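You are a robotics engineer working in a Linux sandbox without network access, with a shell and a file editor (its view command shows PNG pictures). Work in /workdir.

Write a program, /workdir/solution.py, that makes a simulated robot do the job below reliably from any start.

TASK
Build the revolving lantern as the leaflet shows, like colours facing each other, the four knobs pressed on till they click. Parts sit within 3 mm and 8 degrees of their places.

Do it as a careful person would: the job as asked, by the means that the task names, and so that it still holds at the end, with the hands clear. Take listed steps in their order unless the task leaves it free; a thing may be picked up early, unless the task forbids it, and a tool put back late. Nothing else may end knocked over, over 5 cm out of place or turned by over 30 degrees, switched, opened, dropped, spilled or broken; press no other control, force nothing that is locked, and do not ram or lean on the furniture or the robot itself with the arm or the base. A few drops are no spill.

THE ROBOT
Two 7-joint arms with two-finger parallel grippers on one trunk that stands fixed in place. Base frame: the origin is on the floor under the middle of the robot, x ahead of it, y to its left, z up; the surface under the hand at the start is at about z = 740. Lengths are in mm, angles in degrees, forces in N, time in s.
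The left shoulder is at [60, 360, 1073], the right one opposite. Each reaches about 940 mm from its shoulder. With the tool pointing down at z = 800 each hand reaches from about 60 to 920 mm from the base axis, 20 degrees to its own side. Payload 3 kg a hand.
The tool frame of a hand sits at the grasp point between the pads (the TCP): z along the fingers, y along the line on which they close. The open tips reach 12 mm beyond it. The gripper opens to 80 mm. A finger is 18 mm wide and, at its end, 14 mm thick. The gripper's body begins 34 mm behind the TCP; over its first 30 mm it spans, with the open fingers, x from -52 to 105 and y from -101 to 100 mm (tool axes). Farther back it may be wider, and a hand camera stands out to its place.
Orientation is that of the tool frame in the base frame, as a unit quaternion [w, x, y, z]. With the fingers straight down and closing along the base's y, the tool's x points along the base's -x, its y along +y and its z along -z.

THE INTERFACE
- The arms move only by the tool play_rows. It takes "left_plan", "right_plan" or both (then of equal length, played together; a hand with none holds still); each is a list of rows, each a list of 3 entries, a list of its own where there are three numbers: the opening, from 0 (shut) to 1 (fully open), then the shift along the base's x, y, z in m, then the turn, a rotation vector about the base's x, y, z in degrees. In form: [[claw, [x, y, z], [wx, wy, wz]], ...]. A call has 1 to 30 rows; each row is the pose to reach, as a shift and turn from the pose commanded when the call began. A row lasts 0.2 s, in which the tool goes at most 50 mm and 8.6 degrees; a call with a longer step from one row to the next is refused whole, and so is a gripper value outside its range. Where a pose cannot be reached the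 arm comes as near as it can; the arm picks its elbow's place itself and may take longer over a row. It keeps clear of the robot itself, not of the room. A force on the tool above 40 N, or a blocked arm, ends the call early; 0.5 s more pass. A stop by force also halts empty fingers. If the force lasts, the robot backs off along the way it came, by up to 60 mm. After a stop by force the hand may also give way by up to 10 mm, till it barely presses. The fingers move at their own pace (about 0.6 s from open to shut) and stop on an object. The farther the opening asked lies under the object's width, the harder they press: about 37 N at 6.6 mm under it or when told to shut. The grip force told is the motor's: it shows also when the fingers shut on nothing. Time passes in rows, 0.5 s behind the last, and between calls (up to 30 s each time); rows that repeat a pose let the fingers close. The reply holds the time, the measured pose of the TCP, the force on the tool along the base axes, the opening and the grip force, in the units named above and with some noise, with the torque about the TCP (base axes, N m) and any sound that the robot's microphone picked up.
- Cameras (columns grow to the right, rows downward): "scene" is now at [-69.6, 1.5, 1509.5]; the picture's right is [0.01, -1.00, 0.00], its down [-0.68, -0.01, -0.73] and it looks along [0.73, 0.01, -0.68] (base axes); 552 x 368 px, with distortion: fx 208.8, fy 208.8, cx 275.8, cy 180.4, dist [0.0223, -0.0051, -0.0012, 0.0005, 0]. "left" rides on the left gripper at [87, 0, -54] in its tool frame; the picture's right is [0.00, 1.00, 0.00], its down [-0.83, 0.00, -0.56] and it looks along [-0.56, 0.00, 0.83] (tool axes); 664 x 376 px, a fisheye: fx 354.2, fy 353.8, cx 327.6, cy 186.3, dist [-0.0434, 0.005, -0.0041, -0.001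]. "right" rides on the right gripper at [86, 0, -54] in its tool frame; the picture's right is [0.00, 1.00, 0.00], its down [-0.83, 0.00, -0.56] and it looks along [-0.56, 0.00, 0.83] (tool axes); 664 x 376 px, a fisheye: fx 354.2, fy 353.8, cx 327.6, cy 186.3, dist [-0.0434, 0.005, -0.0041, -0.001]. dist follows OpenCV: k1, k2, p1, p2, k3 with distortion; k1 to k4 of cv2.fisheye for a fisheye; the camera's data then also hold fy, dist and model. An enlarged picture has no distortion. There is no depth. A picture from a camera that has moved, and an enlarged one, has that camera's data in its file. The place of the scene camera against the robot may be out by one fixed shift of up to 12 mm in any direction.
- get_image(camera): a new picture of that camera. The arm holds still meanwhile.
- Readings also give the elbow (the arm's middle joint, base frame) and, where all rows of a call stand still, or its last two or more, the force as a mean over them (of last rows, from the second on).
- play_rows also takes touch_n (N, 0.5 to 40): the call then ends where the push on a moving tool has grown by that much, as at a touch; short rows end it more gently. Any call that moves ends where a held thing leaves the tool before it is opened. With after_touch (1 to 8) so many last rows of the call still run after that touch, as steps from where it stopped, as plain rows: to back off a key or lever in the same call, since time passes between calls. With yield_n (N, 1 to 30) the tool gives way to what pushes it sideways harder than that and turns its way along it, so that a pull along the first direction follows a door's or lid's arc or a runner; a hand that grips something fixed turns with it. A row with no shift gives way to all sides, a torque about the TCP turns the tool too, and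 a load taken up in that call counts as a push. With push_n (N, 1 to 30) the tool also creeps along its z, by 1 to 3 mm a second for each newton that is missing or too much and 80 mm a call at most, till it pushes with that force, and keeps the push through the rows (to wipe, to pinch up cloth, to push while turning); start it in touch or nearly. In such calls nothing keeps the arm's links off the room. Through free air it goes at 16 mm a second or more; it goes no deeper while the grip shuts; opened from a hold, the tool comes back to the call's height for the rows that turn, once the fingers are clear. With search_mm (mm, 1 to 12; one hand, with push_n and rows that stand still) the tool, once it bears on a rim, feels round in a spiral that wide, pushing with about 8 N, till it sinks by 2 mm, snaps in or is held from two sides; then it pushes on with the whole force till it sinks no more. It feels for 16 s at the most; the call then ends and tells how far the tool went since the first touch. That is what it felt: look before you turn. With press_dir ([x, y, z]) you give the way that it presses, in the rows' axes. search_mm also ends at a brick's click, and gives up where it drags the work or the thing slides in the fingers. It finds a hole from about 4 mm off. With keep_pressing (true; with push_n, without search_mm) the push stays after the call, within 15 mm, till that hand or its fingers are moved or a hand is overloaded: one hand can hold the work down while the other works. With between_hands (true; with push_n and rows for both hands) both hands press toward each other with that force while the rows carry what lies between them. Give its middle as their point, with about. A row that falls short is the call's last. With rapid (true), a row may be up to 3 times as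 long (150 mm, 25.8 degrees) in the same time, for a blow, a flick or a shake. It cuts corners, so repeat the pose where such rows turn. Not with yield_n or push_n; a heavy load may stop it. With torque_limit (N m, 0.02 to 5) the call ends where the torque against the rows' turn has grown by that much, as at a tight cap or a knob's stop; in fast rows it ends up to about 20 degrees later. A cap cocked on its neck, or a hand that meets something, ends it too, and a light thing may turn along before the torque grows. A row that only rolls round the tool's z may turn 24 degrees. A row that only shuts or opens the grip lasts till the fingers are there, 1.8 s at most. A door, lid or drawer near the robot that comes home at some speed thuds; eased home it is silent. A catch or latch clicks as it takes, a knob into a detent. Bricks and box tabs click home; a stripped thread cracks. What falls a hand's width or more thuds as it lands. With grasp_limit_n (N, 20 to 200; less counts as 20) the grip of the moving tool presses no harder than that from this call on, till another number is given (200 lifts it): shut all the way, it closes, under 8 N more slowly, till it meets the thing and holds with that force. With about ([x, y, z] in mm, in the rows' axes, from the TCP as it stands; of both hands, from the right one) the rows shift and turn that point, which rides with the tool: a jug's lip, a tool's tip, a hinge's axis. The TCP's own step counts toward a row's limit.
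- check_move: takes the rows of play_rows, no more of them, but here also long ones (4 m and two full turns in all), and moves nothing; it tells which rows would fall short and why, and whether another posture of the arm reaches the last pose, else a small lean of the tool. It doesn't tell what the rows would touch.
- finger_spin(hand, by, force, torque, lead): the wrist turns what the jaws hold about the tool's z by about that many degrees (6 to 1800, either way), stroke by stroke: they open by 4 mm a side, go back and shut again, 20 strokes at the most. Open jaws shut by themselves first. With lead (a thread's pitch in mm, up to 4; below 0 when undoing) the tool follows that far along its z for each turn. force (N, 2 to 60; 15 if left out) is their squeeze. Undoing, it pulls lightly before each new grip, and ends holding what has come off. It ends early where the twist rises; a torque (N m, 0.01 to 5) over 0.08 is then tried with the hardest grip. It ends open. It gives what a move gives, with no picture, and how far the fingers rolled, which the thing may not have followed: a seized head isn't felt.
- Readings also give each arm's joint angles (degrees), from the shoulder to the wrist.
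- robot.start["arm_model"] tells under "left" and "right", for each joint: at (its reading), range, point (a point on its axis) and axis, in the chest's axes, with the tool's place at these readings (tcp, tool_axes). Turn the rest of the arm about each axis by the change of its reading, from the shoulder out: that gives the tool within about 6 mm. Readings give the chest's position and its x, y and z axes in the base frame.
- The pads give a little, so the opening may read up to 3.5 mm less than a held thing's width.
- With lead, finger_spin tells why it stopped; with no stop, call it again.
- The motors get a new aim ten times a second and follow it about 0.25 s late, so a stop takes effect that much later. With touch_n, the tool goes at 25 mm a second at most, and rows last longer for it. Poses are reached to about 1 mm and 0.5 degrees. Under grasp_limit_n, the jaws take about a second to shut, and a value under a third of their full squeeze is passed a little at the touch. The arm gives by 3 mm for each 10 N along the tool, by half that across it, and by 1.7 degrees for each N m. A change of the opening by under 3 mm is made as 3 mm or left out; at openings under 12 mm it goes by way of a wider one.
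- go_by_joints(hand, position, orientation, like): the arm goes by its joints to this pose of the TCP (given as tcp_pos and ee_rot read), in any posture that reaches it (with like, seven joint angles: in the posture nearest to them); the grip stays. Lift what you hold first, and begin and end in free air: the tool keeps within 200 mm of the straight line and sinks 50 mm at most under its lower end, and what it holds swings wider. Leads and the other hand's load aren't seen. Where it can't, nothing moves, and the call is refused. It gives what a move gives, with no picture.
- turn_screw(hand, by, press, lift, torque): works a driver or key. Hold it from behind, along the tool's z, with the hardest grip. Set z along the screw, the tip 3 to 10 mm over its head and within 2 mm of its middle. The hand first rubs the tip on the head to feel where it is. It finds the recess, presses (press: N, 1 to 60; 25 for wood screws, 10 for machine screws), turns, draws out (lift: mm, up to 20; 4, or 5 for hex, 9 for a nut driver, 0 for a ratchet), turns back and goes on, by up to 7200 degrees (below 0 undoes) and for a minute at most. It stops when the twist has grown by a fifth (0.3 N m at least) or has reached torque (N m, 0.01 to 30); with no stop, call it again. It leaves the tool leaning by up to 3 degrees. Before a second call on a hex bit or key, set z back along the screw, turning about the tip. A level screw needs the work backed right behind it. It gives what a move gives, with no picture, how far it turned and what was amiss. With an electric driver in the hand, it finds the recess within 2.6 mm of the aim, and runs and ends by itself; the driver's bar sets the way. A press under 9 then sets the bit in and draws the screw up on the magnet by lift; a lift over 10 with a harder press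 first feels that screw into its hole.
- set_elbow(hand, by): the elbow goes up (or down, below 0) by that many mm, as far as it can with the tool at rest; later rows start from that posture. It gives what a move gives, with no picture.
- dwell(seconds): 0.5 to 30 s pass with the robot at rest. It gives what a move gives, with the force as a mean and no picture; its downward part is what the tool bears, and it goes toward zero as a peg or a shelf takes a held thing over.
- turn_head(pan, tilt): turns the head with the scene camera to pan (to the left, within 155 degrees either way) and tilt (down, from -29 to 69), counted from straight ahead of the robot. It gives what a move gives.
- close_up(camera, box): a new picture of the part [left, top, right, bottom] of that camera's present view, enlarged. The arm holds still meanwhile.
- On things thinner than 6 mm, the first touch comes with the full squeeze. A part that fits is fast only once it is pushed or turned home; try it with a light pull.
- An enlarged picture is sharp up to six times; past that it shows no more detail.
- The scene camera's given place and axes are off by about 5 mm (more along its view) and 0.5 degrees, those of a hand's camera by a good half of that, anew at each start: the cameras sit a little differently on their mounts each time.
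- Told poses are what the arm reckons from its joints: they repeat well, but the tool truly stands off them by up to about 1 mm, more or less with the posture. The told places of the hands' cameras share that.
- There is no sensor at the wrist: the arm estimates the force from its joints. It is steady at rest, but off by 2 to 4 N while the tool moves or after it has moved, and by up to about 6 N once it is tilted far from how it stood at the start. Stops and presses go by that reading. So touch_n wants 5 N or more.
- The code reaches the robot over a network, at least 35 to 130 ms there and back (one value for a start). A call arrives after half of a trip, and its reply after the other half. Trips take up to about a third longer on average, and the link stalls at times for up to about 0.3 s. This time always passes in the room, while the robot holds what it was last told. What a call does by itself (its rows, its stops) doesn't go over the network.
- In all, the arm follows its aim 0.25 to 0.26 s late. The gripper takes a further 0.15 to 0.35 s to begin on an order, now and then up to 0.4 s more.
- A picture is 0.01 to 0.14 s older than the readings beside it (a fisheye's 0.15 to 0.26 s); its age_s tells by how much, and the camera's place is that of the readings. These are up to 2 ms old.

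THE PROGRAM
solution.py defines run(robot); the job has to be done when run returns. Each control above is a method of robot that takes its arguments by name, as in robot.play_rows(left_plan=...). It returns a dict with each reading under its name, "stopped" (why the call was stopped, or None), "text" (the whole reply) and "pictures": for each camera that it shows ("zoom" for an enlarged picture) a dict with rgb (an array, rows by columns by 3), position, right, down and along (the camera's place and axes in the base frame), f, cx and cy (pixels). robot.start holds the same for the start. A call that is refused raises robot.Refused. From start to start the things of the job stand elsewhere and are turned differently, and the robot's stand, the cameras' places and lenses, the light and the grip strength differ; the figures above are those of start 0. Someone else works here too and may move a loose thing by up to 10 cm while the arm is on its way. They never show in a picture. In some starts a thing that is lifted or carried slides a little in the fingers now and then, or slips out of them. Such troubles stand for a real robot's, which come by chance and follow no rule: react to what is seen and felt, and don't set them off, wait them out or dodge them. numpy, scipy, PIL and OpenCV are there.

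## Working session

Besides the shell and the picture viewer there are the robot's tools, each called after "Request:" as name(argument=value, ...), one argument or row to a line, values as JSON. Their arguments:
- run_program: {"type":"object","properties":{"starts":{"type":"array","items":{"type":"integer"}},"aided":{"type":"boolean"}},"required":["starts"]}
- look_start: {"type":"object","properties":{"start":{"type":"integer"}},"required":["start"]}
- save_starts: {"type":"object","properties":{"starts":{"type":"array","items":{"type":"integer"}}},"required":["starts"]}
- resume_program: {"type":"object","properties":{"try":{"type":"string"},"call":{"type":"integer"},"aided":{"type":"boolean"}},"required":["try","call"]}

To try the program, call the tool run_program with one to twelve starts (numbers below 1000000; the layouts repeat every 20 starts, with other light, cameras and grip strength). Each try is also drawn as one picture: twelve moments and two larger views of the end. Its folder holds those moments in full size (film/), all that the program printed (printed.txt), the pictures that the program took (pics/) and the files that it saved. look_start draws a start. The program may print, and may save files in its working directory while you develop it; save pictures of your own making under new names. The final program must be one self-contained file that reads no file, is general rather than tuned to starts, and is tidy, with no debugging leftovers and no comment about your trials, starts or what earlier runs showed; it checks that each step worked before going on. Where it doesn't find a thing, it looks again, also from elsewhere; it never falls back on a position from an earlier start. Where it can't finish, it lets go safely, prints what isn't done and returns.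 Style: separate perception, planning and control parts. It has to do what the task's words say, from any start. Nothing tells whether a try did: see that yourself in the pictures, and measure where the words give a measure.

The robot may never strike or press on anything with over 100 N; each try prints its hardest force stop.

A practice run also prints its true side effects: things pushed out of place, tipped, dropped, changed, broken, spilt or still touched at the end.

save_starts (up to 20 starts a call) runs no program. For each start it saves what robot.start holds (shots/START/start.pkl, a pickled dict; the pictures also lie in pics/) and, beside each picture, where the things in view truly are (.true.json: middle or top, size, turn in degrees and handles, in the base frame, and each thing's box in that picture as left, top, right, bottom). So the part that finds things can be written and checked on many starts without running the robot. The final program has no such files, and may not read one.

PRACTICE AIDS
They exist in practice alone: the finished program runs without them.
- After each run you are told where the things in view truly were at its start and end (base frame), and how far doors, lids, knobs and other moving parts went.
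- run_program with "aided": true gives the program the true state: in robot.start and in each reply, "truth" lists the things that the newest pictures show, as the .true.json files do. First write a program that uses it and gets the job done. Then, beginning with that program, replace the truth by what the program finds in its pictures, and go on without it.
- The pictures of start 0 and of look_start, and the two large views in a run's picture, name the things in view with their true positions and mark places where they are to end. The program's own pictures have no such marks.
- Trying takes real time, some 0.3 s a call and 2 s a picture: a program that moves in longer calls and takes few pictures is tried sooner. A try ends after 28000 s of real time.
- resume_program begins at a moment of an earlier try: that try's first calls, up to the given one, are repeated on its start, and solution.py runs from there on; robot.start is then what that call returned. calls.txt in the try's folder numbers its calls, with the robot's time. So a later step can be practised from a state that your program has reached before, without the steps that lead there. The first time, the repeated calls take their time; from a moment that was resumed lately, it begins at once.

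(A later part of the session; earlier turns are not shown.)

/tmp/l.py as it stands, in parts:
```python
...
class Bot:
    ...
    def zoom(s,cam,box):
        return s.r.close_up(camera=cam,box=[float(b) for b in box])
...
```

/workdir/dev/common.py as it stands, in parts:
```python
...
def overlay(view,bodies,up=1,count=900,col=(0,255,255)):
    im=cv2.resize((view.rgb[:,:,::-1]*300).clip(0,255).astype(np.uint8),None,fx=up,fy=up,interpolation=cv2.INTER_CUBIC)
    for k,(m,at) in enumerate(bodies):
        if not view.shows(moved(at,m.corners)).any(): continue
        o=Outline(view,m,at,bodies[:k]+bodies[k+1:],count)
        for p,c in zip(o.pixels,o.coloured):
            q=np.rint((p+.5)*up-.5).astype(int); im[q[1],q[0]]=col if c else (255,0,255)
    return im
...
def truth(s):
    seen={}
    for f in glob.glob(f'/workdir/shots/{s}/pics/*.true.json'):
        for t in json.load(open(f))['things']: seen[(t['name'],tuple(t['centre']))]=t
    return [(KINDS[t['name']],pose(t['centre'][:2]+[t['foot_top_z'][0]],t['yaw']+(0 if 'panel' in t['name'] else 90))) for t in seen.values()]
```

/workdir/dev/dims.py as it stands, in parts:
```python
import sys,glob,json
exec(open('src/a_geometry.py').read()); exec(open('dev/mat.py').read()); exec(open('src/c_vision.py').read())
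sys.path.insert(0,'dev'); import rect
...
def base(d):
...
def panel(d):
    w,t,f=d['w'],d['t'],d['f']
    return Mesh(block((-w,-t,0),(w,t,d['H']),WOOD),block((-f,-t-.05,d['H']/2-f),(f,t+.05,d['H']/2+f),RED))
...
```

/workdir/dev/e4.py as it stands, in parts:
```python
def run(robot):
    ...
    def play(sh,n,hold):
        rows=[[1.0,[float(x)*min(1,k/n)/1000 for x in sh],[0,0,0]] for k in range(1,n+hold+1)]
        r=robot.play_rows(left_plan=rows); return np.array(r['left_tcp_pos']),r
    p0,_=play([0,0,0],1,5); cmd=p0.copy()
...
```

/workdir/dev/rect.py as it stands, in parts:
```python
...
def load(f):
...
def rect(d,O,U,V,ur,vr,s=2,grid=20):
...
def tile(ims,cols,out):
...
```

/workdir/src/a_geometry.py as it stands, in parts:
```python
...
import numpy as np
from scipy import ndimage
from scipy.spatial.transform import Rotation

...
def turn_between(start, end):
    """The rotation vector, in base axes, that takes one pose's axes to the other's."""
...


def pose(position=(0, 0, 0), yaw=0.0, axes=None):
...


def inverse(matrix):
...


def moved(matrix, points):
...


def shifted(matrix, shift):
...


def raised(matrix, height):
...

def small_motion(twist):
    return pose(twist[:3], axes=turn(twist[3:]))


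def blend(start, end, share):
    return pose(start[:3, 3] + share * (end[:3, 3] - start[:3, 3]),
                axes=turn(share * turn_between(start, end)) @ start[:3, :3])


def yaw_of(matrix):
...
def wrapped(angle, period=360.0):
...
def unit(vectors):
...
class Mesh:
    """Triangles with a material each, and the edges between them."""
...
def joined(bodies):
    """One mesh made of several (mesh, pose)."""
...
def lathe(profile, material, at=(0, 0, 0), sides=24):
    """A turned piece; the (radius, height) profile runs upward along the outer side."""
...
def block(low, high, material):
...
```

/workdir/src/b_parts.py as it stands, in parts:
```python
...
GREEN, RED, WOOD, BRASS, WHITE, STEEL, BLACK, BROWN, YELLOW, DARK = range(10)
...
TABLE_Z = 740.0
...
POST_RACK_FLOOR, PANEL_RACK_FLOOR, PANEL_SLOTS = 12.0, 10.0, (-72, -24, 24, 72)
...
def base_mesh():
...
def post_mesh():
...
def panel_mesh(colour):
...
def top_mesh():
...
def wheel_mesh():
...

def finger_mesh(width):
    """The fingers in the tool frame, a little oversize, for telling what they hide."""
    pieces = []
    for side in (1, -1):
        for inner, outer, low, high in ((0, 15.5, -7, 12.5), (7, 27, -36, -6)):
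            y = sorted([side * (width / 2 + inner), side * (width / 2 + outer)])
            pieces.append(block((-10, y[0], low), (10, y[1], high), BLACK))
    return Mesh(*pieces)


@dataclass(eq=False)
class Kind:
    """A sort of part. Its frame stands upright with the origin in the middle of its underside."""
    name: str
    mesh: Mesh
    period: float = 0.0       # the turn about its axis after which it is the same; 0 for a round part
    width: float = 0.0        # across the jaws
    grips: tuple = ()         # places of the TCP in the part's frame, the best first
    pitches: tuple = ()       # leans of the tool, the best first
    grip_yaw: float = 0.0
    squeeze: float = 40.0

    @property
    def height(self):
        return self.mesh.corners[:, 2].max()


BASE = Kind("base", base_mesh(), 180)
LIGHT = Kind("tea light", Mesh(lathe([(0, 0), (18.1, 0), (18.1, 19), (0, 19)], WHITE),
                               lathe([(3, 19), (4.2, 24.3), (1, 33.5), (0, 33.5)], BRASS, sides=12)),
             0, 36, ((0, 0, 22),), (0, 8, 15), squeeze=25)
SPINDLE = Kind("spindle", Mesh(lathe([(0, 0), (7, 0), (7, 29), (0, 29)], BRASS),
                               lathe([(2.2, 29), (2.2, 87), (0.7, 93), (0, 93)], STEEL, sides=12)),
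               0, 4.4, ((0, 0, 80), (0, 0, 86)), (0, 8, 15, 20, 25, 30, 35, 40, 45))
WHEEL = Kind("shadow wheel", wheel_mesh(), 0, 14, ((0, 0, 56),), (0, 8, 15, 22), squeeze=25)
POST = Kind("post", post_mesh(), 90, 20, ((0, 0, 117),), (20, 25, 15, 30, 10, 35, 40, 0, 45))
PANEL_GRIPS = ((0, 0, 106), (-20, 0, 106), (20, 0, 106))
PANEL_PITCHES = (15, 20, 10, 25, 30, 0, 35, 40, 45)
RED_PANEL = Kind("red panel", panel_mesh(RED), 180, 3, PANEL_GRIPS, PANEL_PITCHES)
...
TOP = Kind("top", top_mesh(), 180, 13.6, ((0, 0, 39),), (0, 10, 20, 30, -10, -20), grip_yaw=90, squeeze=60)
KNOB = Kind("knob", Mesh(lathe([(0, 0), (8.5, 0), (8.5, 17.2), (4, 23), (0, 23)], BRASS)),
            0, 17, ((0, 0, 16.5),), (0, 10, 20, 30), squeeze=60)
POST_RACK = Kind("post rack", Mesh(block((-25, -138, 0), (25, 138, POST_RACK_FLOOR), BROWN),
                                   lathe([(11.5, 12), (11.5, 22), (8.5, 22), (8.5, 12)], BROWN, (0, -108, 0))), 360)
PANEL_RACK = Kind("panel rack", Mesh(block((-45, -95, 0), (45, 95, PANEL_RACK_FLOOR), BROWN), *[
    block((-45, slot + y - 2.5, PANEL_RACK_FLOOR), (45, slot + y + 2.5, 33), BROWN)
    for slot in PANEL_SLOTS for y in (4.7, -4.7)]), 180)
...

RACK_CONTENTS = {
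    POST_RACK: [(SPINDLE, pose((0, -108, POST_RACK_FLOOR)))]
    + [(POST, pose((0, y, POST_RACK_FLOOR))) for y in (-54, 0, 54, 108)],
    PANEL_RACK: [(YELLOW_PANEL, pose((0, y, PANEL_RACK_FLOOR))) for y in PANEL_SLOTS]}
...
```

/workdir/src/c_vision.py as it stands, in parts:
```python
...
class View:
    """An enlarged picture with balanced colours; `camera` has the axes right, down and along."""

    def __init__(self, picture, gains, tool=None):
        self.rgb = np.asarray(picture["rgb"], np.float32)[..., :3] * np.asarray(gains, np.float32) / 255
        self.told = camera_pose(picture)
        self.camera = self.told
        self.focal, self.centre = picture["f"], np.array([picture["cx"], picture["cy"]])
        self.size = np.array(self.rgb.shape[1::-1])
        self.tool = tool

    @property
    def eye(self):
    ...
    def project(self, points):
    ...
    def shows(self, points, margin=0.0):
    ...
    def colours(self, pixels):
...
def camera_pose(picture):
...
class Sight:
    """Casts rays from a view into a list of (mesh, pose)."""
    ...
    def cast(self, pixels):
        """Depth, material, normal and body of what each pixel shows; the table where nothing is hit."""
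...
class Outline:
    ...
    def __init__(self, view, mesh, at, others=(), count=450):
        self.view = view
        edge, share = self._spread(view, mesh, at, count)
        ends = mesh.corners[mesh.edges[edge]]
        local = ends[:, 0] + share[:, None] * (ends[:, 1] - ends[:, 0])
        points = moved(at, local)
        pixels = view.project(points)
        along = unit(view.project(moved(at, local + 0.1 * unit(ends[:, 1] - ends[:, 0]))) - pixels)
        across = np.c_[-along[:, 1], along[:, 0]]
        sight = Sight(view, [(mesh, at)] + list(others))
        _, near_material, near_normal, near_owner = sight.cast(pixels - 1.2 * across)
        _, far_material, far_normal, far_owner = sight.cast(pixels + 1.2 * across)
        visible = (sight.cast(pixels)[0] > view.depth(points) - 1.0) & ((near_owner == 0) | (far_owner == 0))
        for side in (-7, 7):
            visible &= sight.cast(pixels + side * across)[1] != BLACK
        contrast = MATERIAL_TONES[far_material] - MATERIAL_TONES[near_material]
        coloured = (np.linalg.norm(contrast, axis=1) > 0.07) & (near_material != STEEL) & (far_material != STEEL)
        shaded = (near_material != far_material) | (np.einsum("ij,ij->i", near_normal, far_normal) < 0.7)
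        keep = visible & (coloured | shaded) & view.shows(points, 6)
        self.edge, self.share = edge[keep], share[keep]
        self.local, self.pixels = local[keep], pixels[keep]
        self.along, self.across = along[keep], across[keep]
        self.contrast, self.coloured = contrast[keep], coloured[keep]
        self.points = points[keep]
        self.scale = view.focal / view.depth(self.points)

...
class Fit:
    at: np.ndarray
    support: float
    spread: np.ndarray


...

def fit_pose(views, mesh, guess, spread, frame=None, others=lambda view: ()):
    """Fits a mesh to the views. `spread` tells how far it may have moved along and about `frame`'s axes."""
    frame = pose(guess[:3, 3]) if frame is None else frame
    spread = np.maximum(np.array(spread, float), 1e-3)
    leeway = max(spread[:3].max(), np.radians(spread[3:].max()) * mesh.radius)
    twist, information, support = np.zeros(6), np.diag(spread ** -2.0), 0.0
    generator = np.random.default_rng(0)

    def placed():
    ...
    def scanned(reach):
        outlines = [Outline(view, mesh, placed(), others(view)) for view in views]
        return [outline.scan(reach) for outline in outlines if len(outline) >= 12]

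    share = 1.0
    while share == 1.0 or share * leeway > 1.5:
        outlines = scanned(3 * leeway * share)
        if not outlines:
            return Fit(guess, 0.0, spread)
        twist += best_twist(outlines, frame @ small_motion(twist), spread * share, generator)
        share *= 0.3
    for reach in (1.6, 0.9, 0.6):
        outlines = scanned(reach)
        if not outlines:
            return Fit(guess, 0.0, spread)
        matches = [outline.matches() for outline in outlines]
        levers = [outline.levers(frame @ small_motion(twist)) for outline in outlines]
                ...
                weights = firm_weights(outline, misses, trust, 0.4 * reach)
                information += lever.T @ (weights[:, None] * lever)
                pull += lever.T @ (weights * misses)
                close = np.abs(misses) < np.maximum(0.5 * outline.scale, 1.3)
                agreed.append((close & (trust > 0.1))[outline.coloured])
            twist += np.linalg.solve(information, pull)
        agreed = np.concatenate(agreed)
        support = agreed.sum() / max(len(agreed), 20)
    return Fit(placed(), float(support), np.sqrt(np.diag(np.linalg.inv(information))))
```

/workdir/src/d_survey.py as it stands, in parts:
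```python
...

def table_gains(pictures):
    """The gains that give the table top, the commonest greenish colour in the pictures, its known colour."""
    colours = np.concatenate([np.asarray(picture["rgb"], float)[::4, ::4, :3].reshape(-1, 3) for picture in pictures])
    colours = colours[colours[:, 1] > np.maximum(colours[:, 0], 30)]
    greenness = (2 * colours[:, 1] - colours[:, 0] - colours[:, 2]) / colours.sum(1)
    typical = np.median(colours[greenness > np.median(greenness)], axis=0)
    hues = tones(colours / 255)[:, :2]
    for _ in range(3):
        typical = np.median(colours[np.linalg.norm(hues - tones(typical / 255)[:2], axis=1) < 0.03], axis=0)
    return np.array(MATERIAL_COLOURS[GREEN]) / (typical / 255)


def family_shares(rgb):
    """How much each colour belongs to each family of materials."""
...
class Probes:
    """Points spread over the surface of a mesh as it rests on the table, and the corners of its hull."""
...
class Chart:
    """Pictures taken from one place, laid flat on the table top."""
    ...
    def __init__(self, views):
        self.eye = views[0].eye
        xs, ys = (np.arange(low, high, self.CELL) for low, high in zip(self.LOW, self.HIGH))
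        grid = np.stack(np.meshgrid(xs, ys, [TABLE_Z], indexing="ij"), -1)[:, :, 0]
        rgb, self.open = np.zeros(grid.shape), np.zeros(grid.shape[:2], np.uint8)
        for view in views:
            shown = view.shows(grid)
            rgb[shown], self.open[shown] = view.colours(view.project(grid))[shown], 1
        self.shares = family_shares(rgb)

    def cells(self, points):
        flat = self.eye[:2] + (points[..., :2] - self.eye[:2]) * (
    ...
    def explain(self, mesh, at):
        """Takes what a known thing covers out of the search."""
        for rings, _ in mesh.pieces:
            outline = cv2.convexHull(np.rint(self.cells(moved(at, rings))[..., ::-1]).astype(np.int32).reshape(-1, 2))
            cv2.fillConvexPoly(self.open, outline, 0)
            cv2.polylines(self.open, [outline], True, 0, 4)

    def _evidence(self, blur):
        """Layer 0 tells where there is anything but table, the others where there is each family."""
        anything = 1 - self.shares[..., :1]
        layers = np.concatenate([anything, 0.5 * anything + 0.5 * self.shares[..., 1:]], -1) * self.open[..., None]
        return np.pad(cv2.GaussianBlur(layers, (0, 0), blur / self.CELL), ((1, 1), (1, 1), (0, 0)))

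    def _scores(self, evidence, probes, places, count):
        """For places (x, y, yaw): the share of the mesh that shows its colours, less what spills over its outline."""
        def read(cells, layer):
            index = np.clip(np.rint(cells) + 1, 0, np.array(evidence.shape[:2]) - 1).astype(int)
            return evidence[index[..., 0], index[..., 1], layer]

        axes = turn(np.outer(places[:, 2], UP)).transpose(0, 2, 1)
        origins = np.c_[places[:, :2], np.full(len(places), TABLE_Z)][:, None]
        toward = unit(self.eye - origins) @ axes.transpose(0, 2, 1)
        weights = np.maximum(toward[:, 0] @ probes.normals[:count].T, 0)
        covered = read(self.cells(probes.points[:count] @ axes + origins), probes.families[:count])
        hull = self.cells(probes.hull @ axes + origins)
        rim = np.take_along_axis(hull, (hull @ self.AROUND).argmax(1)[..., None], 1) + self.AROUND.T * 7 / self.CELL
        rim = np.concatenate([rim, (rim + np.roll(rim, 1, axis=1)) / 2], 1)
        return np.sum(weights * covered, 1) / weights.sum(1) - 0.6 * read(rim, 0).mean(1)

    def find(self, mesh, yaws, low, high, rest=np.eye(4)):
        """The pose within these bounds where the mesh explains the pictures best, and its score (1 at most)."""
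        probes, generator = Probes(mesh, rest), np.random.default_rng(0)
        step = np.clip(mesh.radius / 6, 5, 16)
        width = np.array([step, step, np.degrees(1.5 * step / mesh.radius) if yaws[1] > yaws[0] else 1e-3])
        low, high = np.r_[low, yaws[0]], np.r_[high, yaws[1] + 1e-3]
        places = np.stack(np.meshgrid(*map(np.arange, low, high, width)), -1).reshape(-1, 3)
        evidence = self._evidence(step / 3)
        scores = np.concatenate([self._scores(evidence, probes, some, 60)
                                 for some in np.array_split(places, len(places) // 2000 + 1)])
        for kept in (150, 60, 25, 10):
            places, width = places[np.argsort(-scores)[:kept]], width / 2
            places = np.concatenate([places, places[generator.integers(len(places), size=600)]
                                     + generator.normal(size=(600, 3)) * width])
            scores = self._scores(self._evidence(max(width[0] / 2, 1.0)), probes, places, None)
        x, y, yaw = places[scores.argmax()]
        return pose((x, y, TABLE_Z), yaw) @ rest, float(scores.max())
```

View /tmp/m.png

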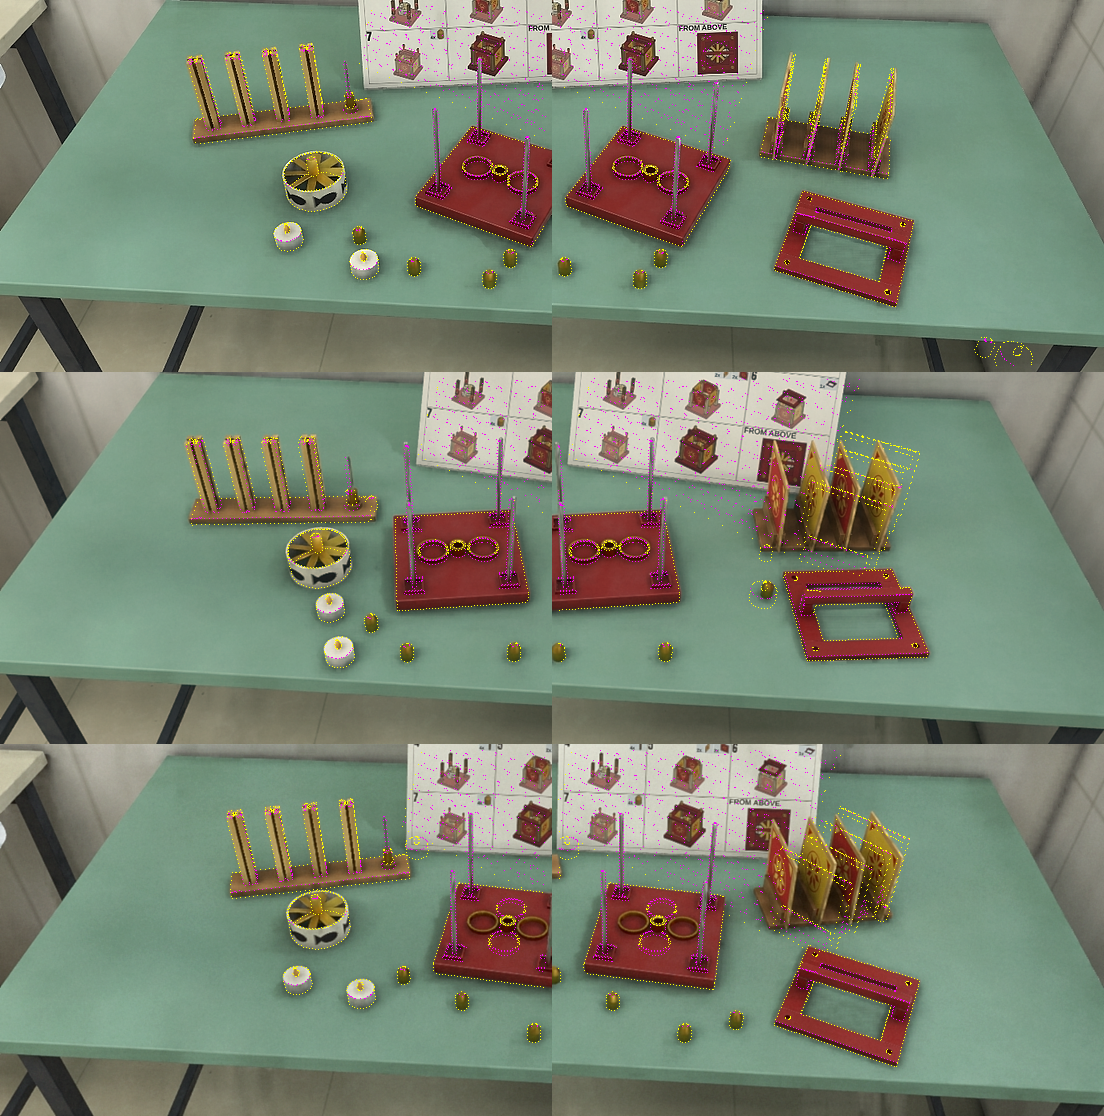

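```bash
cd /workdir && python3 - <<'E'
p='src/d_survey.py'; s=open(p).read()
s=s.replace('''        self.eye = views[0].eye
''','''        self.views, self.eye, self.known = views, views[0].eye, []
''')
s=s.replace('''        self.shares = family_shares(rgb)
''','''        self.shares = family_shares(rgb)
        self.layers = {}
''')
s=s.replace('''        """Takes what a known thing covers out of the search."""
''','''        """Takes what a known thing covers out of the search."""
        self.known.append((mesh, at))
        self.layers = {}
''')
s=s.replace('''        anything = 1 - self.shares[..., :1]
        layers = np.concatenate([anything, 0.5 * anything + 0.5 * self.shares[..., 1:]], -1) * self.open[..., None]
        return np.pad(cv2.GaussianBlur(layers, (0, 0), blur / self.CELL), ((1, 1), (1, 1), (0, 0)))
''','''        if blur not in self.layers:
            anything = 1 - self.shares[..., :1]
            layers = np.concatenate([anything, (anything + self.shares[..., 1:]) / 2], -1) * self.open[..., None]
            self.layers[blur] = np.pad(cv2.GaussianBlur(layers, (0, 0), blur / self.CELL), ((1, 1), (1, 1), (0, 0)))
        return self.layers[blur]
''')
a=s.index('    def find(self')
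s=s[:a]+'''    def search(self, mesh, low, high, rest=np.eye(4)):
        """The pose, between these bounds on (x, y, yaw), where the colours suit the mesh best, and its score."""
        probes, generator = Probes(mesh, rest), np.random.default_rng(0)
        step = np.clip(mesh.radius / 6, 5, 16)
        width = np.array([step, step, np.degrees(1.5 * step / mesh.radius)])
        places = np.stack(np.meshgrid(*map(np.arange, low, np.add(high, 1e-3), width)), -1).reshape(-1, 3)
        scores = np.concatenate([self._scores(self._evidence(step / 3), probes, some, 60)
                                 for some in np.array_split(places, len(places) // 2000 + 1)])
        for kept in (80, 40, 20, 8):
            places, width = places[np.argsort(-scores)[:kept]], width / 2
            places = np.concatenate([places, places[generator.integers(len(places), size=300)]
                                     + generator.normal(size=(300, 3)) * width]).clip(low, high)
            scores = self._scores(self._evidence(max(width[0] / 2, 1.0)), probes, places, None)
        x, y, yaw = places[scores.argmax()]
        return pose((x, y, TABLE_Z), yaw) @ rest, float(scores.max())

    def find(self, mesh, low, high, rest=np.eye(4)):
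        """Searches by colour in narrow ranges of yaw and lets the edges decide. Gives a Fit, or None."""
        cuts = np.linspace(low[2], high[2], max(int((high[2] - low[2]) / 20), 1) + 1)
        guesses = [self.search(mesh, (*low[:2], start), (*high[:2], end), rest) for start, end in zip(cuts, cuts[1:])]
        least = max(0.5, max(score for _, score in guesses) - 0.15)
        spread = (5, 5, 0, 0, 0, 4 if high[2] > low[2] else 0)
        fits = [(fit_pose(self.views, mesh, at, spread, others=lambda view: self.known), score)
                for at, score in guesses if score >= least]
        fit, score = max(fits, key=lambda pair: pair[0].support + pair[1], default=(None, 0))
        return fit if fit and fit.support > 0.25 and fit.support + score > 1.1 else None
'''
open(p,'w').write(s)
p='src/b_parts.py'; s=open(p).read()
a=s.index('SHEET = '); b=s.index('RACK_CONTENTS =')
s=s[:a]+'''LEAFLET = Kind("leaflet", leaflet_mesh(15), 360)

'''+s[b:]
s=s.replace('''def finger_mesh(''','''def leaflet_mesh(strips):
    """The lowest strips of the sheet, which leans back on its stand."""
    return Mesh(*[block((9.4 * k, -214, 17.6 * k), (9.4 * k + 10, 214, 17.6 * k + 17.6), WHITE) for k in range(strips)])


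def finger_mesh(''')
open(p,'w').write(s)
E
cat > /tmp/t.py <<'E'
exec(open('dev/common.py').read())
ims=[]
for s in (2,5,7,11,17,19):
    pics=[rect.load(f) for f in sorted(glob.glob(f'runs/007_start{s}/pics/*zoom.png'))]
    g=table_gains(pics); V=[View(p,g) for p in pics]; t=time.time(); C=Chart(V); T=truth(s)
    line=f'{s} '
    at,sc=C.search(leaflet_mesh(3),(880,-250,-30),(1150,250,30)); line+=f'leaf {sc:.2f} {at[:2,3].round()} {yaw_of(at):.0f}'
    LF=(leaflet_mesh(3),at)
    for kind,n,lo,hi in((BASE,1,(560,-250,-90),(950,300,90)),(TOP,1,(520,-450,-90),(950,450,90)),(POST_RACK,1,(650,0,-60),(1000,520,60)),(PANEL_RACK,1,(650,-450,-60),(1000,0,60)),(LEAFLET,0,0,0),(WHEEL,1,(510,-450,0),(950,550,0)),(LIGHT,3,(510,-450,0),(950,550,0)),(KNOB,5,(510,-450,0),(950,550,0))):
        mesh=joined([(kind.mesh,pose())]+[(k.mesh,a) for k,a in RACK_CONTENTS.get(kind,[])])
        if kind is LEAFLET: C.explain(LEAFLET.mesh,LF[1])
        for i in range(n):
            f=C.find(mesh,lo,hi)
            if not f: line+='|-'; continue
            C.explain(mesh,f.at)
            c=[a for k,a in T if k is kind]
            if kind is PANEL_RACK: e=f'{wrapped(yaw_of(f.at)-yaw_of([a for k,a in T if k is RED_PANEL][0]),180):.0f}'
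            elif c and kind.period: a=c[0]; e=f'{wrapped(yaw_of(f.at)-yaw_of(a),180):.0f}'
            else: e=''
            line+=f'|{kind.name[-6:]} {f.support:.2f} {e}'
    print(line,'%.1fs'%(time.time()-t))
    if s in(5,7,17): ims+=[overlay(v,C.known) for v in V]
rect.tile(ims,2,'/tmp/m.png')
E
python3 /tmp/t.py
```

```text
2 leaf 0.85 [1030.   59.] 7|base 0.88 -0|top 0.80 -0|t rack 0.74 |l rack 0.46 1| wheel 0.80 | light 0.68 | light 0.71 |-|knob 0.91 |knob 0.82 |knob 0.77 |knob 0.89 |- 4.7s
5 leaf 0.77 [1109.   63.] -3|base 0.94 0|top 0.84 -0|t rack 0.76 |l rack 0.33 -2| wheel 0.69 | light 0.68 | light 0.72 |-|knob 0.73 |knob 0.88 |knob 1.00 |knob 0.95 |- 5.9s
7 leaf 0.81 [1106.  -23.] 4|base 0.64 -0|top 0.75 0|t rack 0.50 |l rack 0.37 1| wheel 0.52 | light 0.70 | light 0.65 |-|knob 0.84 |knob 0.81 |knob 0.84 |knob 0.85 |- 6.1s
11 leaf 0.80 [969. 105.] 8|base 0.93 1|top 0.87 1|t rack 0.62 |l rack 0.42 2| wheel 0.77 | light 0.76 | light 0.62 |-|knob 0.82 |knob 0.85 |knob 0.91 |knob 0.95 |- 5.7s
17 leaf 0.83 [1108.  -39.] -4|base 0.90 -0|top 0.84 0|t rack 0.81 |l rack 0.41 1| wheel 0.66 | light 0.78 | light 0.68 |-|knob 0.81 |knob 1.00 |knob 0.95 |knob 0.83 |- 5.2s
19 leaf 0.83 [1106.  -17.] -4|base 0.98 1|top 0.82 -0|t rack 0.71 |l rack 0.50 1| wheel 0.82 | light 0.83 | light 0.81 |-|knob 0.96 |knob 0.80 |knob 0.93 |knob 0.88 |- 5.0s
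```

View /tmp/m.png

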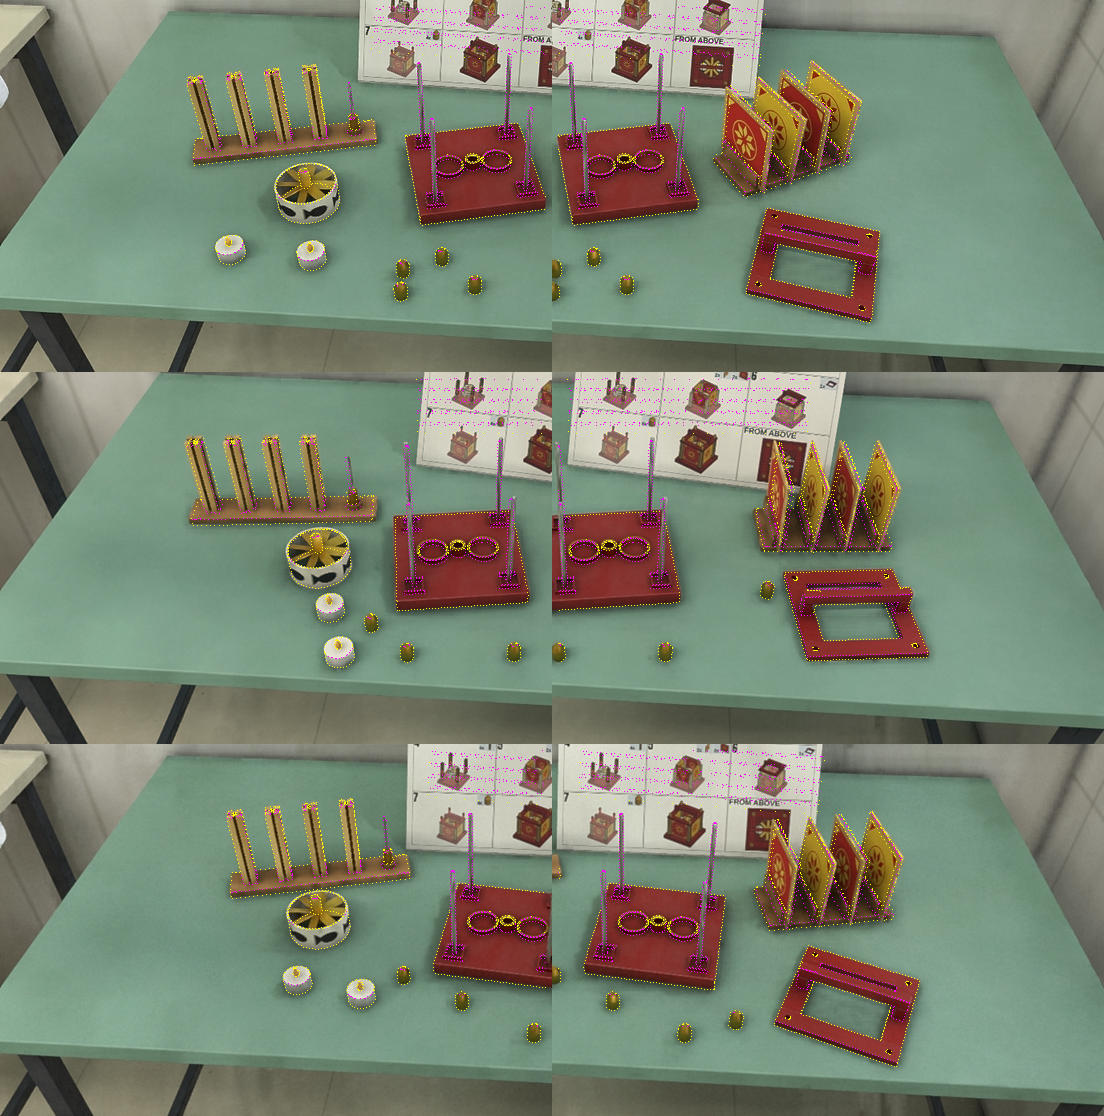

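```bash
cd /workdir && mv src/e_planning.py src/f_planning.py && sed -i 's#\[a-f\]_\*#[a-z]_*#' dev/common.py && python3 - <<'E'
p='src/d_survey.py'; s=open(p).read()
s=s.replace('''"""Layer 0 tells where there is anything but table, the others where there is each family."""''','''"""One layer for each family, and a last one for anything but table."""''')
s=s.replace('''            layers = np.concatenate([anything, (anything + self.shares[..., 1:]) / 2], -1) * self.open[..., None]
            self.layers[blur] = np.pad(cv2.GaussianBlur(layers, (0, 0), blur / self.CELL), ((1, 1), (1, 1), (0, 0)))
''','''            layers = np.concatenate([1 - anything, (anything + self.shares[..., 1:]) / 2, anything], -1)
            layers = cv2.GaussianBlur(layers * self.open[..., None], (0, 0), blur / self.CELL)
            self.layers[blur] = np.pad(layers, ((1, 1), (1, 1), (0, 0)))
''')
s=s.replace("read(rim, 0)","read(rim, -1)")
open(p,'w').write(s)

p='src/c_vision.py'; s=open(p).read()
s=s.replace("    spread: np.ndarray\n","    covariance: np.ndarray\n")
s=s.replace("return Fit(guess, 0.0, spread)","return Fit(guess, 0.0, np.diag(spread ** 2))")
s=s.replace("np.sqrt(np.diag(np.linalg.inv(information))))","np.linalg.inv(information))")
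s=s.replace('''    def __init__(self, picture, gains, tool=None):''','''    def __init__(self, picture, gains):''')
s=s.replace('''        self.tool = tool
''','''        self.tool, self.blinds = None, []
''')
s=s.replace('''"""An enlarged picture with balanced colours; `camera` has the axes right, down and along."""''','''"""An enlarged picture with balanced colours.

    `camera` has the axes right, down and along; `tool` is the hand that carried it; `blinds` are the hands in view.
    """''')
s=s.replace("others=lambda view: ()):","others=()):").replace("others(view)) for view in views]","others) for view in views]")
s=s.replace("[(mesh, at)] + list(others))","[(mesh, at), *others, *view.blinds])")
open(p,'w').write(s)
p='src/d_survey.py'; s=open(p).read()
s=s.replace("others=lambda view: self.known","others=self.known")
open(p,'w').write(s)

p='src/a_geometry.py'; s=open(p).read()
s=s.replace("from scipy import ndimage\n","from scipy import ndimage, optimize\n")
s=s.replace('''def small_motion(''','''def lengthwise(matrix, length):
    return shifted(matrix, length * matrix[:3, 2])


def small_motion(''')
s=s.replace('''def blend(''','''def offset_between(start, end):
    return np.r_[end[:3, 3] - start[:3, 3], turn_between(start, end)]


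def angle_between(start, end):
    return float(np.linalg.norm(turn_between(start, end)))


def blend(''')
open(p,'w').write(s)

p='src/b_parts.py'; s=open(p).read()
a=s.index('def leaflet_mesh'); b=s.index('LEAFLET = Kind')
s=s[:a]+'''def leaflet_mesh(strips):
    """The lowest strips of the sheet, which leans back on its stand."""
    return Mesh(*[block((9.4 * k, -214, 17.6 * k), (9.4 * k + 10, 214, 17.6 * k + 17.6), WHITE) for k in range(strips)])


def finger_mesh(width):
    """The fingers in the tool frame, a little oversize, for telling what they hide."""
    pieces = []
    for side in (1, -1):
        for inner, outer, low, high in ((0, 15.5, -7, 12.5), (7, 27, -36, -6)):
            y = sorted([side * (width / 2 + inner), side * (width / 2 + outer)])
            pieces.append(block((-10, y[0], low), (10, y[1], high), BLACK))
    return Mesh(*pieces)


HAND = Mesh(block((-23, -104, -126), (23, 104, -34), BLACK), block((-52, -17, -80), (-19, 17, -42), BLACK),
            block((76, -13, -78), (108, 13, -44), BLACK), block((19, -6, -96), (80, 6, -70), BLACK),
            lathe([(0, -260), (48, -260), (48, -104), (0, -104)], BLACK, sides=12))


@dataclass(eq=False)
class Kind:
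    """A sort of part. Its frame stands upright with the origin in the middle of its underside."""
    name: str
    mesh: Mesh
    period: float = 0.0       # the turn about its axis after which it is the same; 0 for a round part
    width: float = 0.0        # across the jaws
    grips: tuple = ()         # places of the TCP in the part's frame, the best first
    pitches: tuple = ()       # leans of the tool, the best first
    entry: float = 0.0        # how far above its seat it first meets the lantern
    grip_yaw: float = 0.0
    squeeze: float = 200.0

    @property
    def height(self):
        return self.mesh.corners[:, 2].max()

    @property
    def opening(self):
        return max(self.width + 10, 16)


BASE = Kind("base", base_mesh(), 180)
LIGHT = Kind("tea light", Mesh(lathe([(0, 0), (18.1, 0), (18.1, 19), (0, 19)], WHITE),
                               lathe([(3, 19), (4.2, 24.3), (1, 33.5), (0, 33.5)], BRASS, sides=12)),
             width=36, grips=((0, 0, 22),), pitches=(0, 8, 15), entry=7, squeeze=25)
SPINDLE = Kind("spindle", Mesh(lathe([(0, 0), (7, 0), (7, 29), (0, 29)], BRASS),
                               lathe([(2.2, 29), (2.2, 87), (0.7, 93), (0, 93)], STEEL, sides=12)),
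               width=4.4, grips=((0, 0, 80), (0, 0, 86)), pitches=(15, 20, 8, 25, 0, 30, 35, 40, 45), entry=14)
WHEEL = Kind("shadow wheel", wheel_mesh(), width=14, grips=((0, 0, 56),), pitches=(0, 8, 15, 22), entry=53)
POST = Kind("post", post_mesh(), 90, 20, ((0, 0, 117),), (20, 25, 15, 30, 10, 35, 40, 0, 45), entry=145)
RED_PANEL, YELLOW_PANEL = (
    Kind(name, panel_mesh(colour), 180, 3, ((0, 0, 106), (-20, 0, 106), (20, 0, 106)),
         (15, 20, 10, 25, 30, 0, 35, 40, 45), entry=119)
    for name, colour in (("red panel", RED), ("yellow panel", YELLOW)))
TOP = Kind("top", top_mesh(), 180, 13.6, ((0, 0, 39),), (0, 10, 20, 30, -10, -20), entry=21, grip_yaw=90)
KNOB = Kind("knob", Mesh(lathe([(0, 0), (8.5, 0), (8.5, 17.2), (4, 23), (0, 23)], BRASS)),
            width=17, grips=((0, 0, 18),), pitches=(0, 10, 20, 30), entry=12.5)
POST_RACK = Kind("post rack", Mesh(block((-25, -138, 0), (25, 138, POST_RACK_FLOOR), BROWN),
                                   lathe([(11.5, 12), (11.5, 22), (8.5, 22), (8.5, 12)], BROWN, (0, -108, 0))), 360)
PANEL_RACK = Kind("panel rack", Mesh(block((-45, -95, 0), (45, 95, PANEL_RACK_FLOOR), BROWN), *[
    block((-45, slot + y - 2.5, PANEL_RACK_FLOOR), (45, slot + y + 2.5, 33), BROWN)
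    for slot in PANEL_SLOTS for y in (4.7, -4.7)]), 180)
'''+s[b:]
s=s.replace('''LEAFLET = Kind("leaflet", leaflet_mesh(15), 360)
''','''LEAFLET = Kind("leaflet", leaflet_mesh(15), 360)
LEAFLET_FOOT = Mesh(*leaflet_mesh(2).pieces, block((-30, -214, 0), (0, 214, 0.1), GREEN))
''')
s+='''

@dataclass(eq=False)
class Thing:
    kind: Kind
    at: np.ndarray

    @property
    def body(self):
        return self.kind.mesh, self.at


class Bench:
    """What is believed to stand where. The poses of the built parts are kept in the base's frame."""

    def __init__(self):
        self.base = None
        self.fixtures, self.loose, self.built = [], [], []

    def lantern(self):
        return [self.base.body] + [(part.kind.mesh, self.base.at @ part.at) for part in self.built]

    def surroundings(self, without=None):
        return [thing.body for thing in self.fixtures + self.loose if thing is not without]

    def bodies(self, without=None):
        return (self.lantern() if self.base else []) + self.surroundings(without)
'''
open(p,'w').write(s)
E
cat > src/e_cameras.py <<'E'


# =============================================================================
# Perception: the cameras, their errors, and the measurements the job asks for
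# =============================================================================

def told_tool(reading, side):
    w, x, y, z = reading[side + "_ee_rot"]
    return pose(reading[side + "_tcp_pos"], axes=Rotation.from_quat([x, y, z, w]).as_matrix())


class Camera:
    """One of the robot's cameras; `error` leads from its told pose to its true one."""

    def __init__(self, robot, name):
        self.robot, self.name = robot, name
        self.lens = robot.start["pictures"][name]
        self.size = np.array(np.shape(self.lens["rgb"])[1::-1])
        self.error, self.gains = np.eye(4), None

    def _close_ups(self, boxes):
        pictures = [self.robot.close_up(camera=self.name, box=np.ravel(box).tolist())["pictures"]["zoom"]
                    for box in boxes]
        if self.gains is None:
            self.gains = table_gains(pictures)
        views = [View(picture, self.gains) for picture in pictures]
        for view in views:
            view.camera = view.told @ self.error
        return views


class HeadCamera(Camera):
    PAN, TILT = 4, 42
    WORK_AREA = np.array([(x, y, z) for x, z in ((480, TABLE_Z), (1000, 900)) for y in (-430, 540)])

    def __init__(self, robot):
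        super().__init__(robot, "scene")
        robot.turn_head(pan=self.PAN, tilt=self.TILT)
        view = View(robot.get_image(camera="scene")["pictures"]["scene"], (1, 1, 1))
        corners = view.project(self.WORK_AREA).clip(2, self.size - 2)
        (left, top), (right, bottom) = corners.min(0), corners.max(0)
        middle = (left + right) / 2
        self.boxes = [(left, top, middle + 2, bottom), (middle - 2, top, right, bottom)]

    def views(self):
        return self._close_ups(self.boxes)

    def calibrate(self, views, seen_at, truly_at):
        """Corrects the camera's pose by where the base seemed to stand and where a hand's camera found it."""
        told = views[0].told
        camera = shifted(told, truly_at[:3, 3] - seen_at[:3, 3])
        for view in views:
            view.camera = camera
        fit = fit_pose(views, BASE.mesh, truly_at, (4, 4, 8, 0.2, 0.2, 0.4), frame=camera)
        self.error = inverse(told) @ truly_at @ inverse(fit.at) @ camera
        for view in views:
            view.camera = view.told @ self.error


class HandCamera(Camera):
    def __init__(self, robot, side):
        super().__init__(robot, side)
        self.mount = inverse(told_tool(robot.start, side)) @ camera_pose(self.lens)

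    def view(self, tool, points, border=12.0):
        """An enlarged picture of these points, with `border` mm around them, from the hand as it stands."""
        local = moved(inverse(tool @ self.mount @ self.error), points)
        angles = np.arctan2(np.linalg.norm(local[:, :2], axis=1), local[:, 2]).clip(0, 1.2)
        radii = angles * np.polyval(np.r_[self.lens["dist"][::-1], 1], angles ** 2)
        pixels = (self.lens["cx"], self.lens["cy"]) + self.lens["f"] * radii[:, None] * unit(local[:, :2])
        pad = border * self.lens["f"] / np.linalg.norm(local, axis=1).mean()
        low, high = (pixels.min(0) - pad).clip(0, self.size), (pixels.max(0) + pad).clip(0, self.size)
        half = np.minimum(max((high - low).max(), 60), self.size) / 2
        centre = np.clip((low + high) / 2, half, self.size - half)
        view, = self._close_ups([(centre - half, centre + half)])
        view.tool = view.told @ inverse(self.mount)
        return view

    def calibrate(self, views, fits):
        """Finds the camera's error from fits of the base in several told views; gives the base's true pose."""
        arm_noise = np.diag([0.35] * 3 + [0.05] * 3) ** 2
        whiteners = [np.linalg.cholesky(np.linalg.inv(fit.covariance + arm_noise)).T for fit in fits]

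        def base_at(values):
            return pose(values[6:9], values[9])

        def misfits(values):
            undo = inverse(small_motion(values[:6]))
            seen = [view.told @ undo @ inverse(view.told) @ base_at(values) for view in views]
            return np.concatenate([values[:3] / 3, values[3:6] / 0.4, [(values[8] - TABLE_Z) / 1.0]] + [
                whitener @ offset_between(at, fit.at) for whitener, at, fit in zip(whiteners, seen, fits)])

        first = np.r_[np.zeros(6), fits[0].at[:3, 3], yaw_of(fits[0].at)]
        values = optimize.least_squares(misfits, first, loss="soft_l1", f_scale=2.0).x
        self.error = small_motion(values[:6])
        for view in views:
            view.camera = view.told @ self.error
        return base_at(values)


SEARCH_LOW, SEARCH_HIGH = (505, -480), (960, 560)
STOCK = ((BASE, 1, 90), (TOP, 1, 90), (POST_RACK, 1, 60), (PANEL_RACK, 1, 60), (LEAFLET, 1, 30),
         (WHEEL, 1, 0), (LIGHT, 2, 0), (KNOB, 4, 0))


def take_stock(views):
    """Finds the whole kit as it is laid out. Gives the bench, and the names of what was not found."""
    chart, bench, missing = Chart(views), Bench(), []
    for kind, count, yaw in STOCK:
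        contents = RACK_CONTENTS.get(kind, [])
        mesh = joined([(kind.mesh, pose())] + [(part.mesh, at) for part, at in contents])
        for _ in range(count):
            if kind is LEAFLET:
                at, score = chart.search(LEAFLET_FOOT, (860, -250, -yaw), (1160, 250, yaw))
                at = at if score > 0.4 else None
            else:
                fit = chart.find(mesh, (*SEARCH_LOW, -yaw), (*SEARCH_HIGH, yaw))
                at = fit.at if fit else None
            if at is None:
                missing.append(kind.name)
                continue
            chart.explain(mesh, at)
            if kind is BASE:
                bench.base = Thing(kind, at)
            else:
                (bench.loose if kind.grips else bench.fixtures).append(Thing(kind, at))
            bench.loose += [Thing(part, at @ place) for part, place in contents]
    return bench, missing


def fit_lantern(views, bench, spread):
    """Fits the base, with the posts and the top that are on it, as one body."""
    firm = [part for part in bench.built if part.kind in (POST, TOP)]
    others = bench.surroundings() + [(part.kind.mesh, bench.base.at @ part.at)
                                     for part in bench.built if part not in firm]
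    mesh = joined([(BASE.mesh, pose())] + [part.body for part in firm])
    return fit_pose(views, mesh, bench.base.at, spread, frame=raised(bench.base.at, 80), others=others)


def anchor(view, bench):
    """Nudges a view's camera so that it shows the lantern just where that is believed to stand."""
    fit = fit_lantern([view], bench, (0.8, 0.8, 0.8, 0.12, 0.12, 0.12))
    if fit.support > 0.4:
        view.camera = bench.base.at @ inverse(fit.at) @ view.camera
    return fit


def redness(view, bench, panel):
    """Of the panel's coloured field that the view shows: how much is red, and how many points that rests on."""
    field = np.array([(x, 0, z) for x in np.linspace(-42, 42, 15) for z in np.linspace(16, 100, 15)])
    points = moved(panel.at, field)
    pixels = view.project(points[view.shows(points, 3)])
    _, material, _, owner = Sight(view, [panel.body, *bench.bodies(panel), *view.blinds]).cast(pixels)
    pixels = pixels[(owner == 0) & (material != WOOD)]
    if not len(pixels):
        return 0.5, 0
    _, red, yellow, _ = family_shares(view.colours(pixels)).sum(0)
    return red / max(red + yellow, 1e-6), len(pixels)
E
cat > /tmp/t.py <<'E'
exec(open('dev/common.py').read())
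ims=[]
for s in (2,5,7,11,17,19):
    pics=[rect.load(f) for f in sorted(glob.glob(f'runs/007_start{s}/pics/*zoom.png'))]
    g=table_gains(pics); V=[View(p,g) for p in pics]; t=time.time()
    b,m=take_stock(V); print(s,m,[(f.kind.name,f.at[:2,3].round(),round(yaw_of(f.at))) for f in b.fixtures],'%.1f'%(time.time()-t))
    ims+=[np.hstack([overlay(v,[(LEAFLET_FOOT,b.fixtures[-1].at)])[:150] for v in V])]
rect.tile(ims,1,'/tmp/m.png')
E
python3 /tmp/t.py
```

```text
2 [] [('post rack', array([897., 383.]), 16), ('panel rack', array([ 874., -239.]), -11), ('leaflet', array([1026.,   61.]), 6)] 6.1
5 [] [('post rack', array([843., 365.]), 14), ('panel rack', array([ 845., -172.]), 32), ('leaflet', array([1007.,   86.]), -9)] 6.4
7 ['panel rack'] [('post rack', array([851., 371.]), 6), ('leaflet', array([ 942., -175.]), -10)] 6.1
11 [] [('post rack', array([842., 321.]), -2), ('panel rack', array([ 848., -231.]), 10), ('leaflet', array([972.,  78.]), 11)] 6.1
17 [] [('post rack', array([872., 316.]), 14), ('panel rack', array([ 846., -232.]), 12), ('leaflet', array([956.,   9.]), -1)] 6.0
19 [] [('post rack', array([865., 361.]), -1), ('panel rack', array([ 850., -248.]), 4), ('leaflet', array([967.,  33.]), -10)] 6.4
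```

View /tmp/m.png

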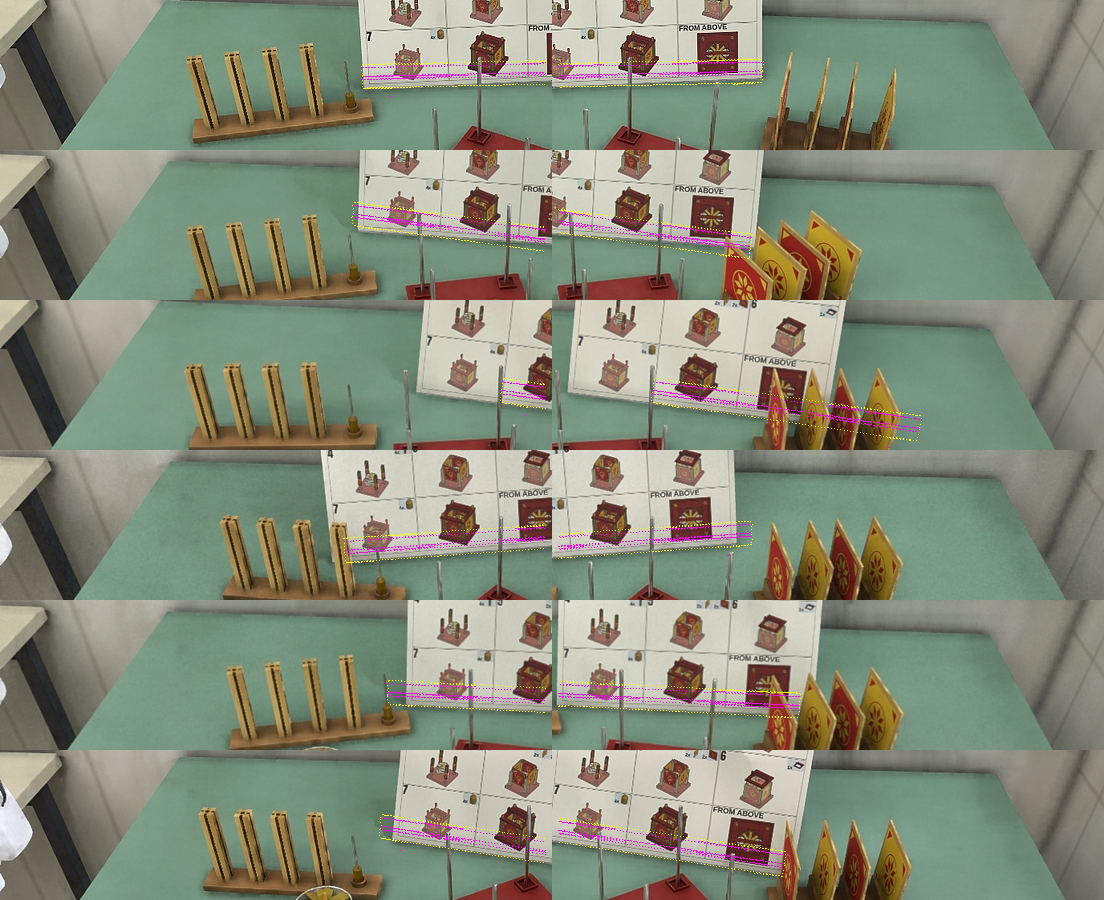

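```bash
cd /workdir && python3 - <<'E'
p='src/d_survey.py'; s=open(p).read()
s=s.replace('''            layers = cv2.GaussianBlur(layers * self.open[..., None], (0, 0), blur / self.CELL)
''','''            layers[self.open == 0] = (0.4, 0.4, 0.4, 0.4, 0.0)
            layers = cv2.GaussianBlur(layers, (0, 0), blur / self.CELL)
''')
open(p,'w').write(s)
p='src/b_parts.py'; s=open(p).read()
s=s.replace("Mesh(*leaflet_mesh(2).pieces, block((-30, -214, 0), (0, 214, 0.1), GREEN))","Mesh(block((0, -214, 0), (1, 214, 40), WHITE), block((-30, -214, 0), (0, 214, 0.1), GREEN))")
a=s.index('def leaflet_mesh'); b=s.index('def finger_mesh')
s=s[:a]+s[b:]
s=s.replace('''LEAFLET = Kind("leaflet", leaflet_mesh(15), 360)''','''LEAFLET = Kind("leaflet", Mesh(*[block((9.4 * k, -230, 17.6 * k), (9.4 * k + 10, 230, 17.6 * k + 17.6), WHITE)
                                 for k in range(15)]), 360)''')
open(p,'w').write(s)
E
cat > /tmp/t.py <<'E'
exec(open('dev/common.py').read())
ims=[]
for s in (7,5,17):
    pics=[rect.load(f) for f in sorted(glob.glob(f'runs/007_start{s}/pics/*zoom.png'))]
    g=table_gains(pics); V=[View(p,g) for p in pics]; C=Chart(V)
    for name,pm in(('col',YELLOW_PANEL.mesh),('plain',Mesh(YELLOW_PANEL.mesh.pieces[0]))):
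        mesh=joined([(PANEL_RACK.mesh,pose())]+[(pm,a) for k,a in RACK_CONTENTS[PANEL_RACK]])
        out=[]
        for y in range(-60,60,20):
            at,sc=C.search(mesh,(505,-480,y),(960,0,y+20))
            f=fit_pose(V,mesh,at,(5,5,0,0,0,4)); f2=fit_pose(V,mesh,at,(9,9,0,0,0,9))
            out.append(f'{yaw_of(at):.0f}:{sc:.2f}>{yaw_of(f.at):.0f}:{f.support:.2f}>{yaw_of(f2.at):.0f}:{f2.support:.2f}')
        print(s,name,round(yaw_of([a for k,a in truth(s) if k is RED_PANEL][0])),*out)
E
python3 /tmp/t.py
```

```text
7 col 4 -60:0.63>-53:0.10>-53:0.12 -20:0.70>-18:0.21>-17:0.20 -3:0.71>3:0.34>4:0.38 7:0.77>5:0.35>4:0.38 21:0.74>12:0.24>5:0.37 40:0.67>34:0.14>33:0.13
7 plain 4 -60:0.67>-58:0.11>-58:0.13 -20:0.74>-21:0.11>-32:0.12 -11:0.75>2:0.40>4:0.44 6:0.79>4:0.39>4:0.45 20:0.71>5:0.42>4:0.43 40:0.66>40:0.15>31:0.21
5 col 31 -54:0.73>-52:0.11>-54:0.15 -24:0.73>-24:0.13>-31:0.12 -20:0.70>-19:0.11>-23:0.17 20:0.74>28:0.37>29:0.37 31:0.84>30:0.31>30:0.28 40:0.80>30:0.40>31:0.32
5 plain 31 -51:0.72>-53:0.12>-50:0.13 -28:0.73>-23:0.17>-22:0.13 -20:0.73>-17:0.08>-9:0.14 16:0.74>22:0.39>30:0.44 32:0.84>31:0.61>30:0.44 41:0.83>31:0.63>31:0.37
17 col 11 -52:0.72>-48:0.13>-48:0.16 -38:0.71>-33:0.11>-31:0.14 0:0.72>11:0.40>11:0.39 11:0.81>12:0.42>11:0.38 23:0.80>14:0.39>12:0.37 40:0.75>38:0.15>36:0.15
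17 plain 11 -50:0.74>-50:0.16>-55:0.16 -40:0.72>-42:0.11>-16:0.14 0:0.79>9:0.44>11:0.50 13:0.81>11:0.46>11:0.46 30:0.81>28:0.17>11:0.48 40:0.75>35:0.16>33:0.21
```

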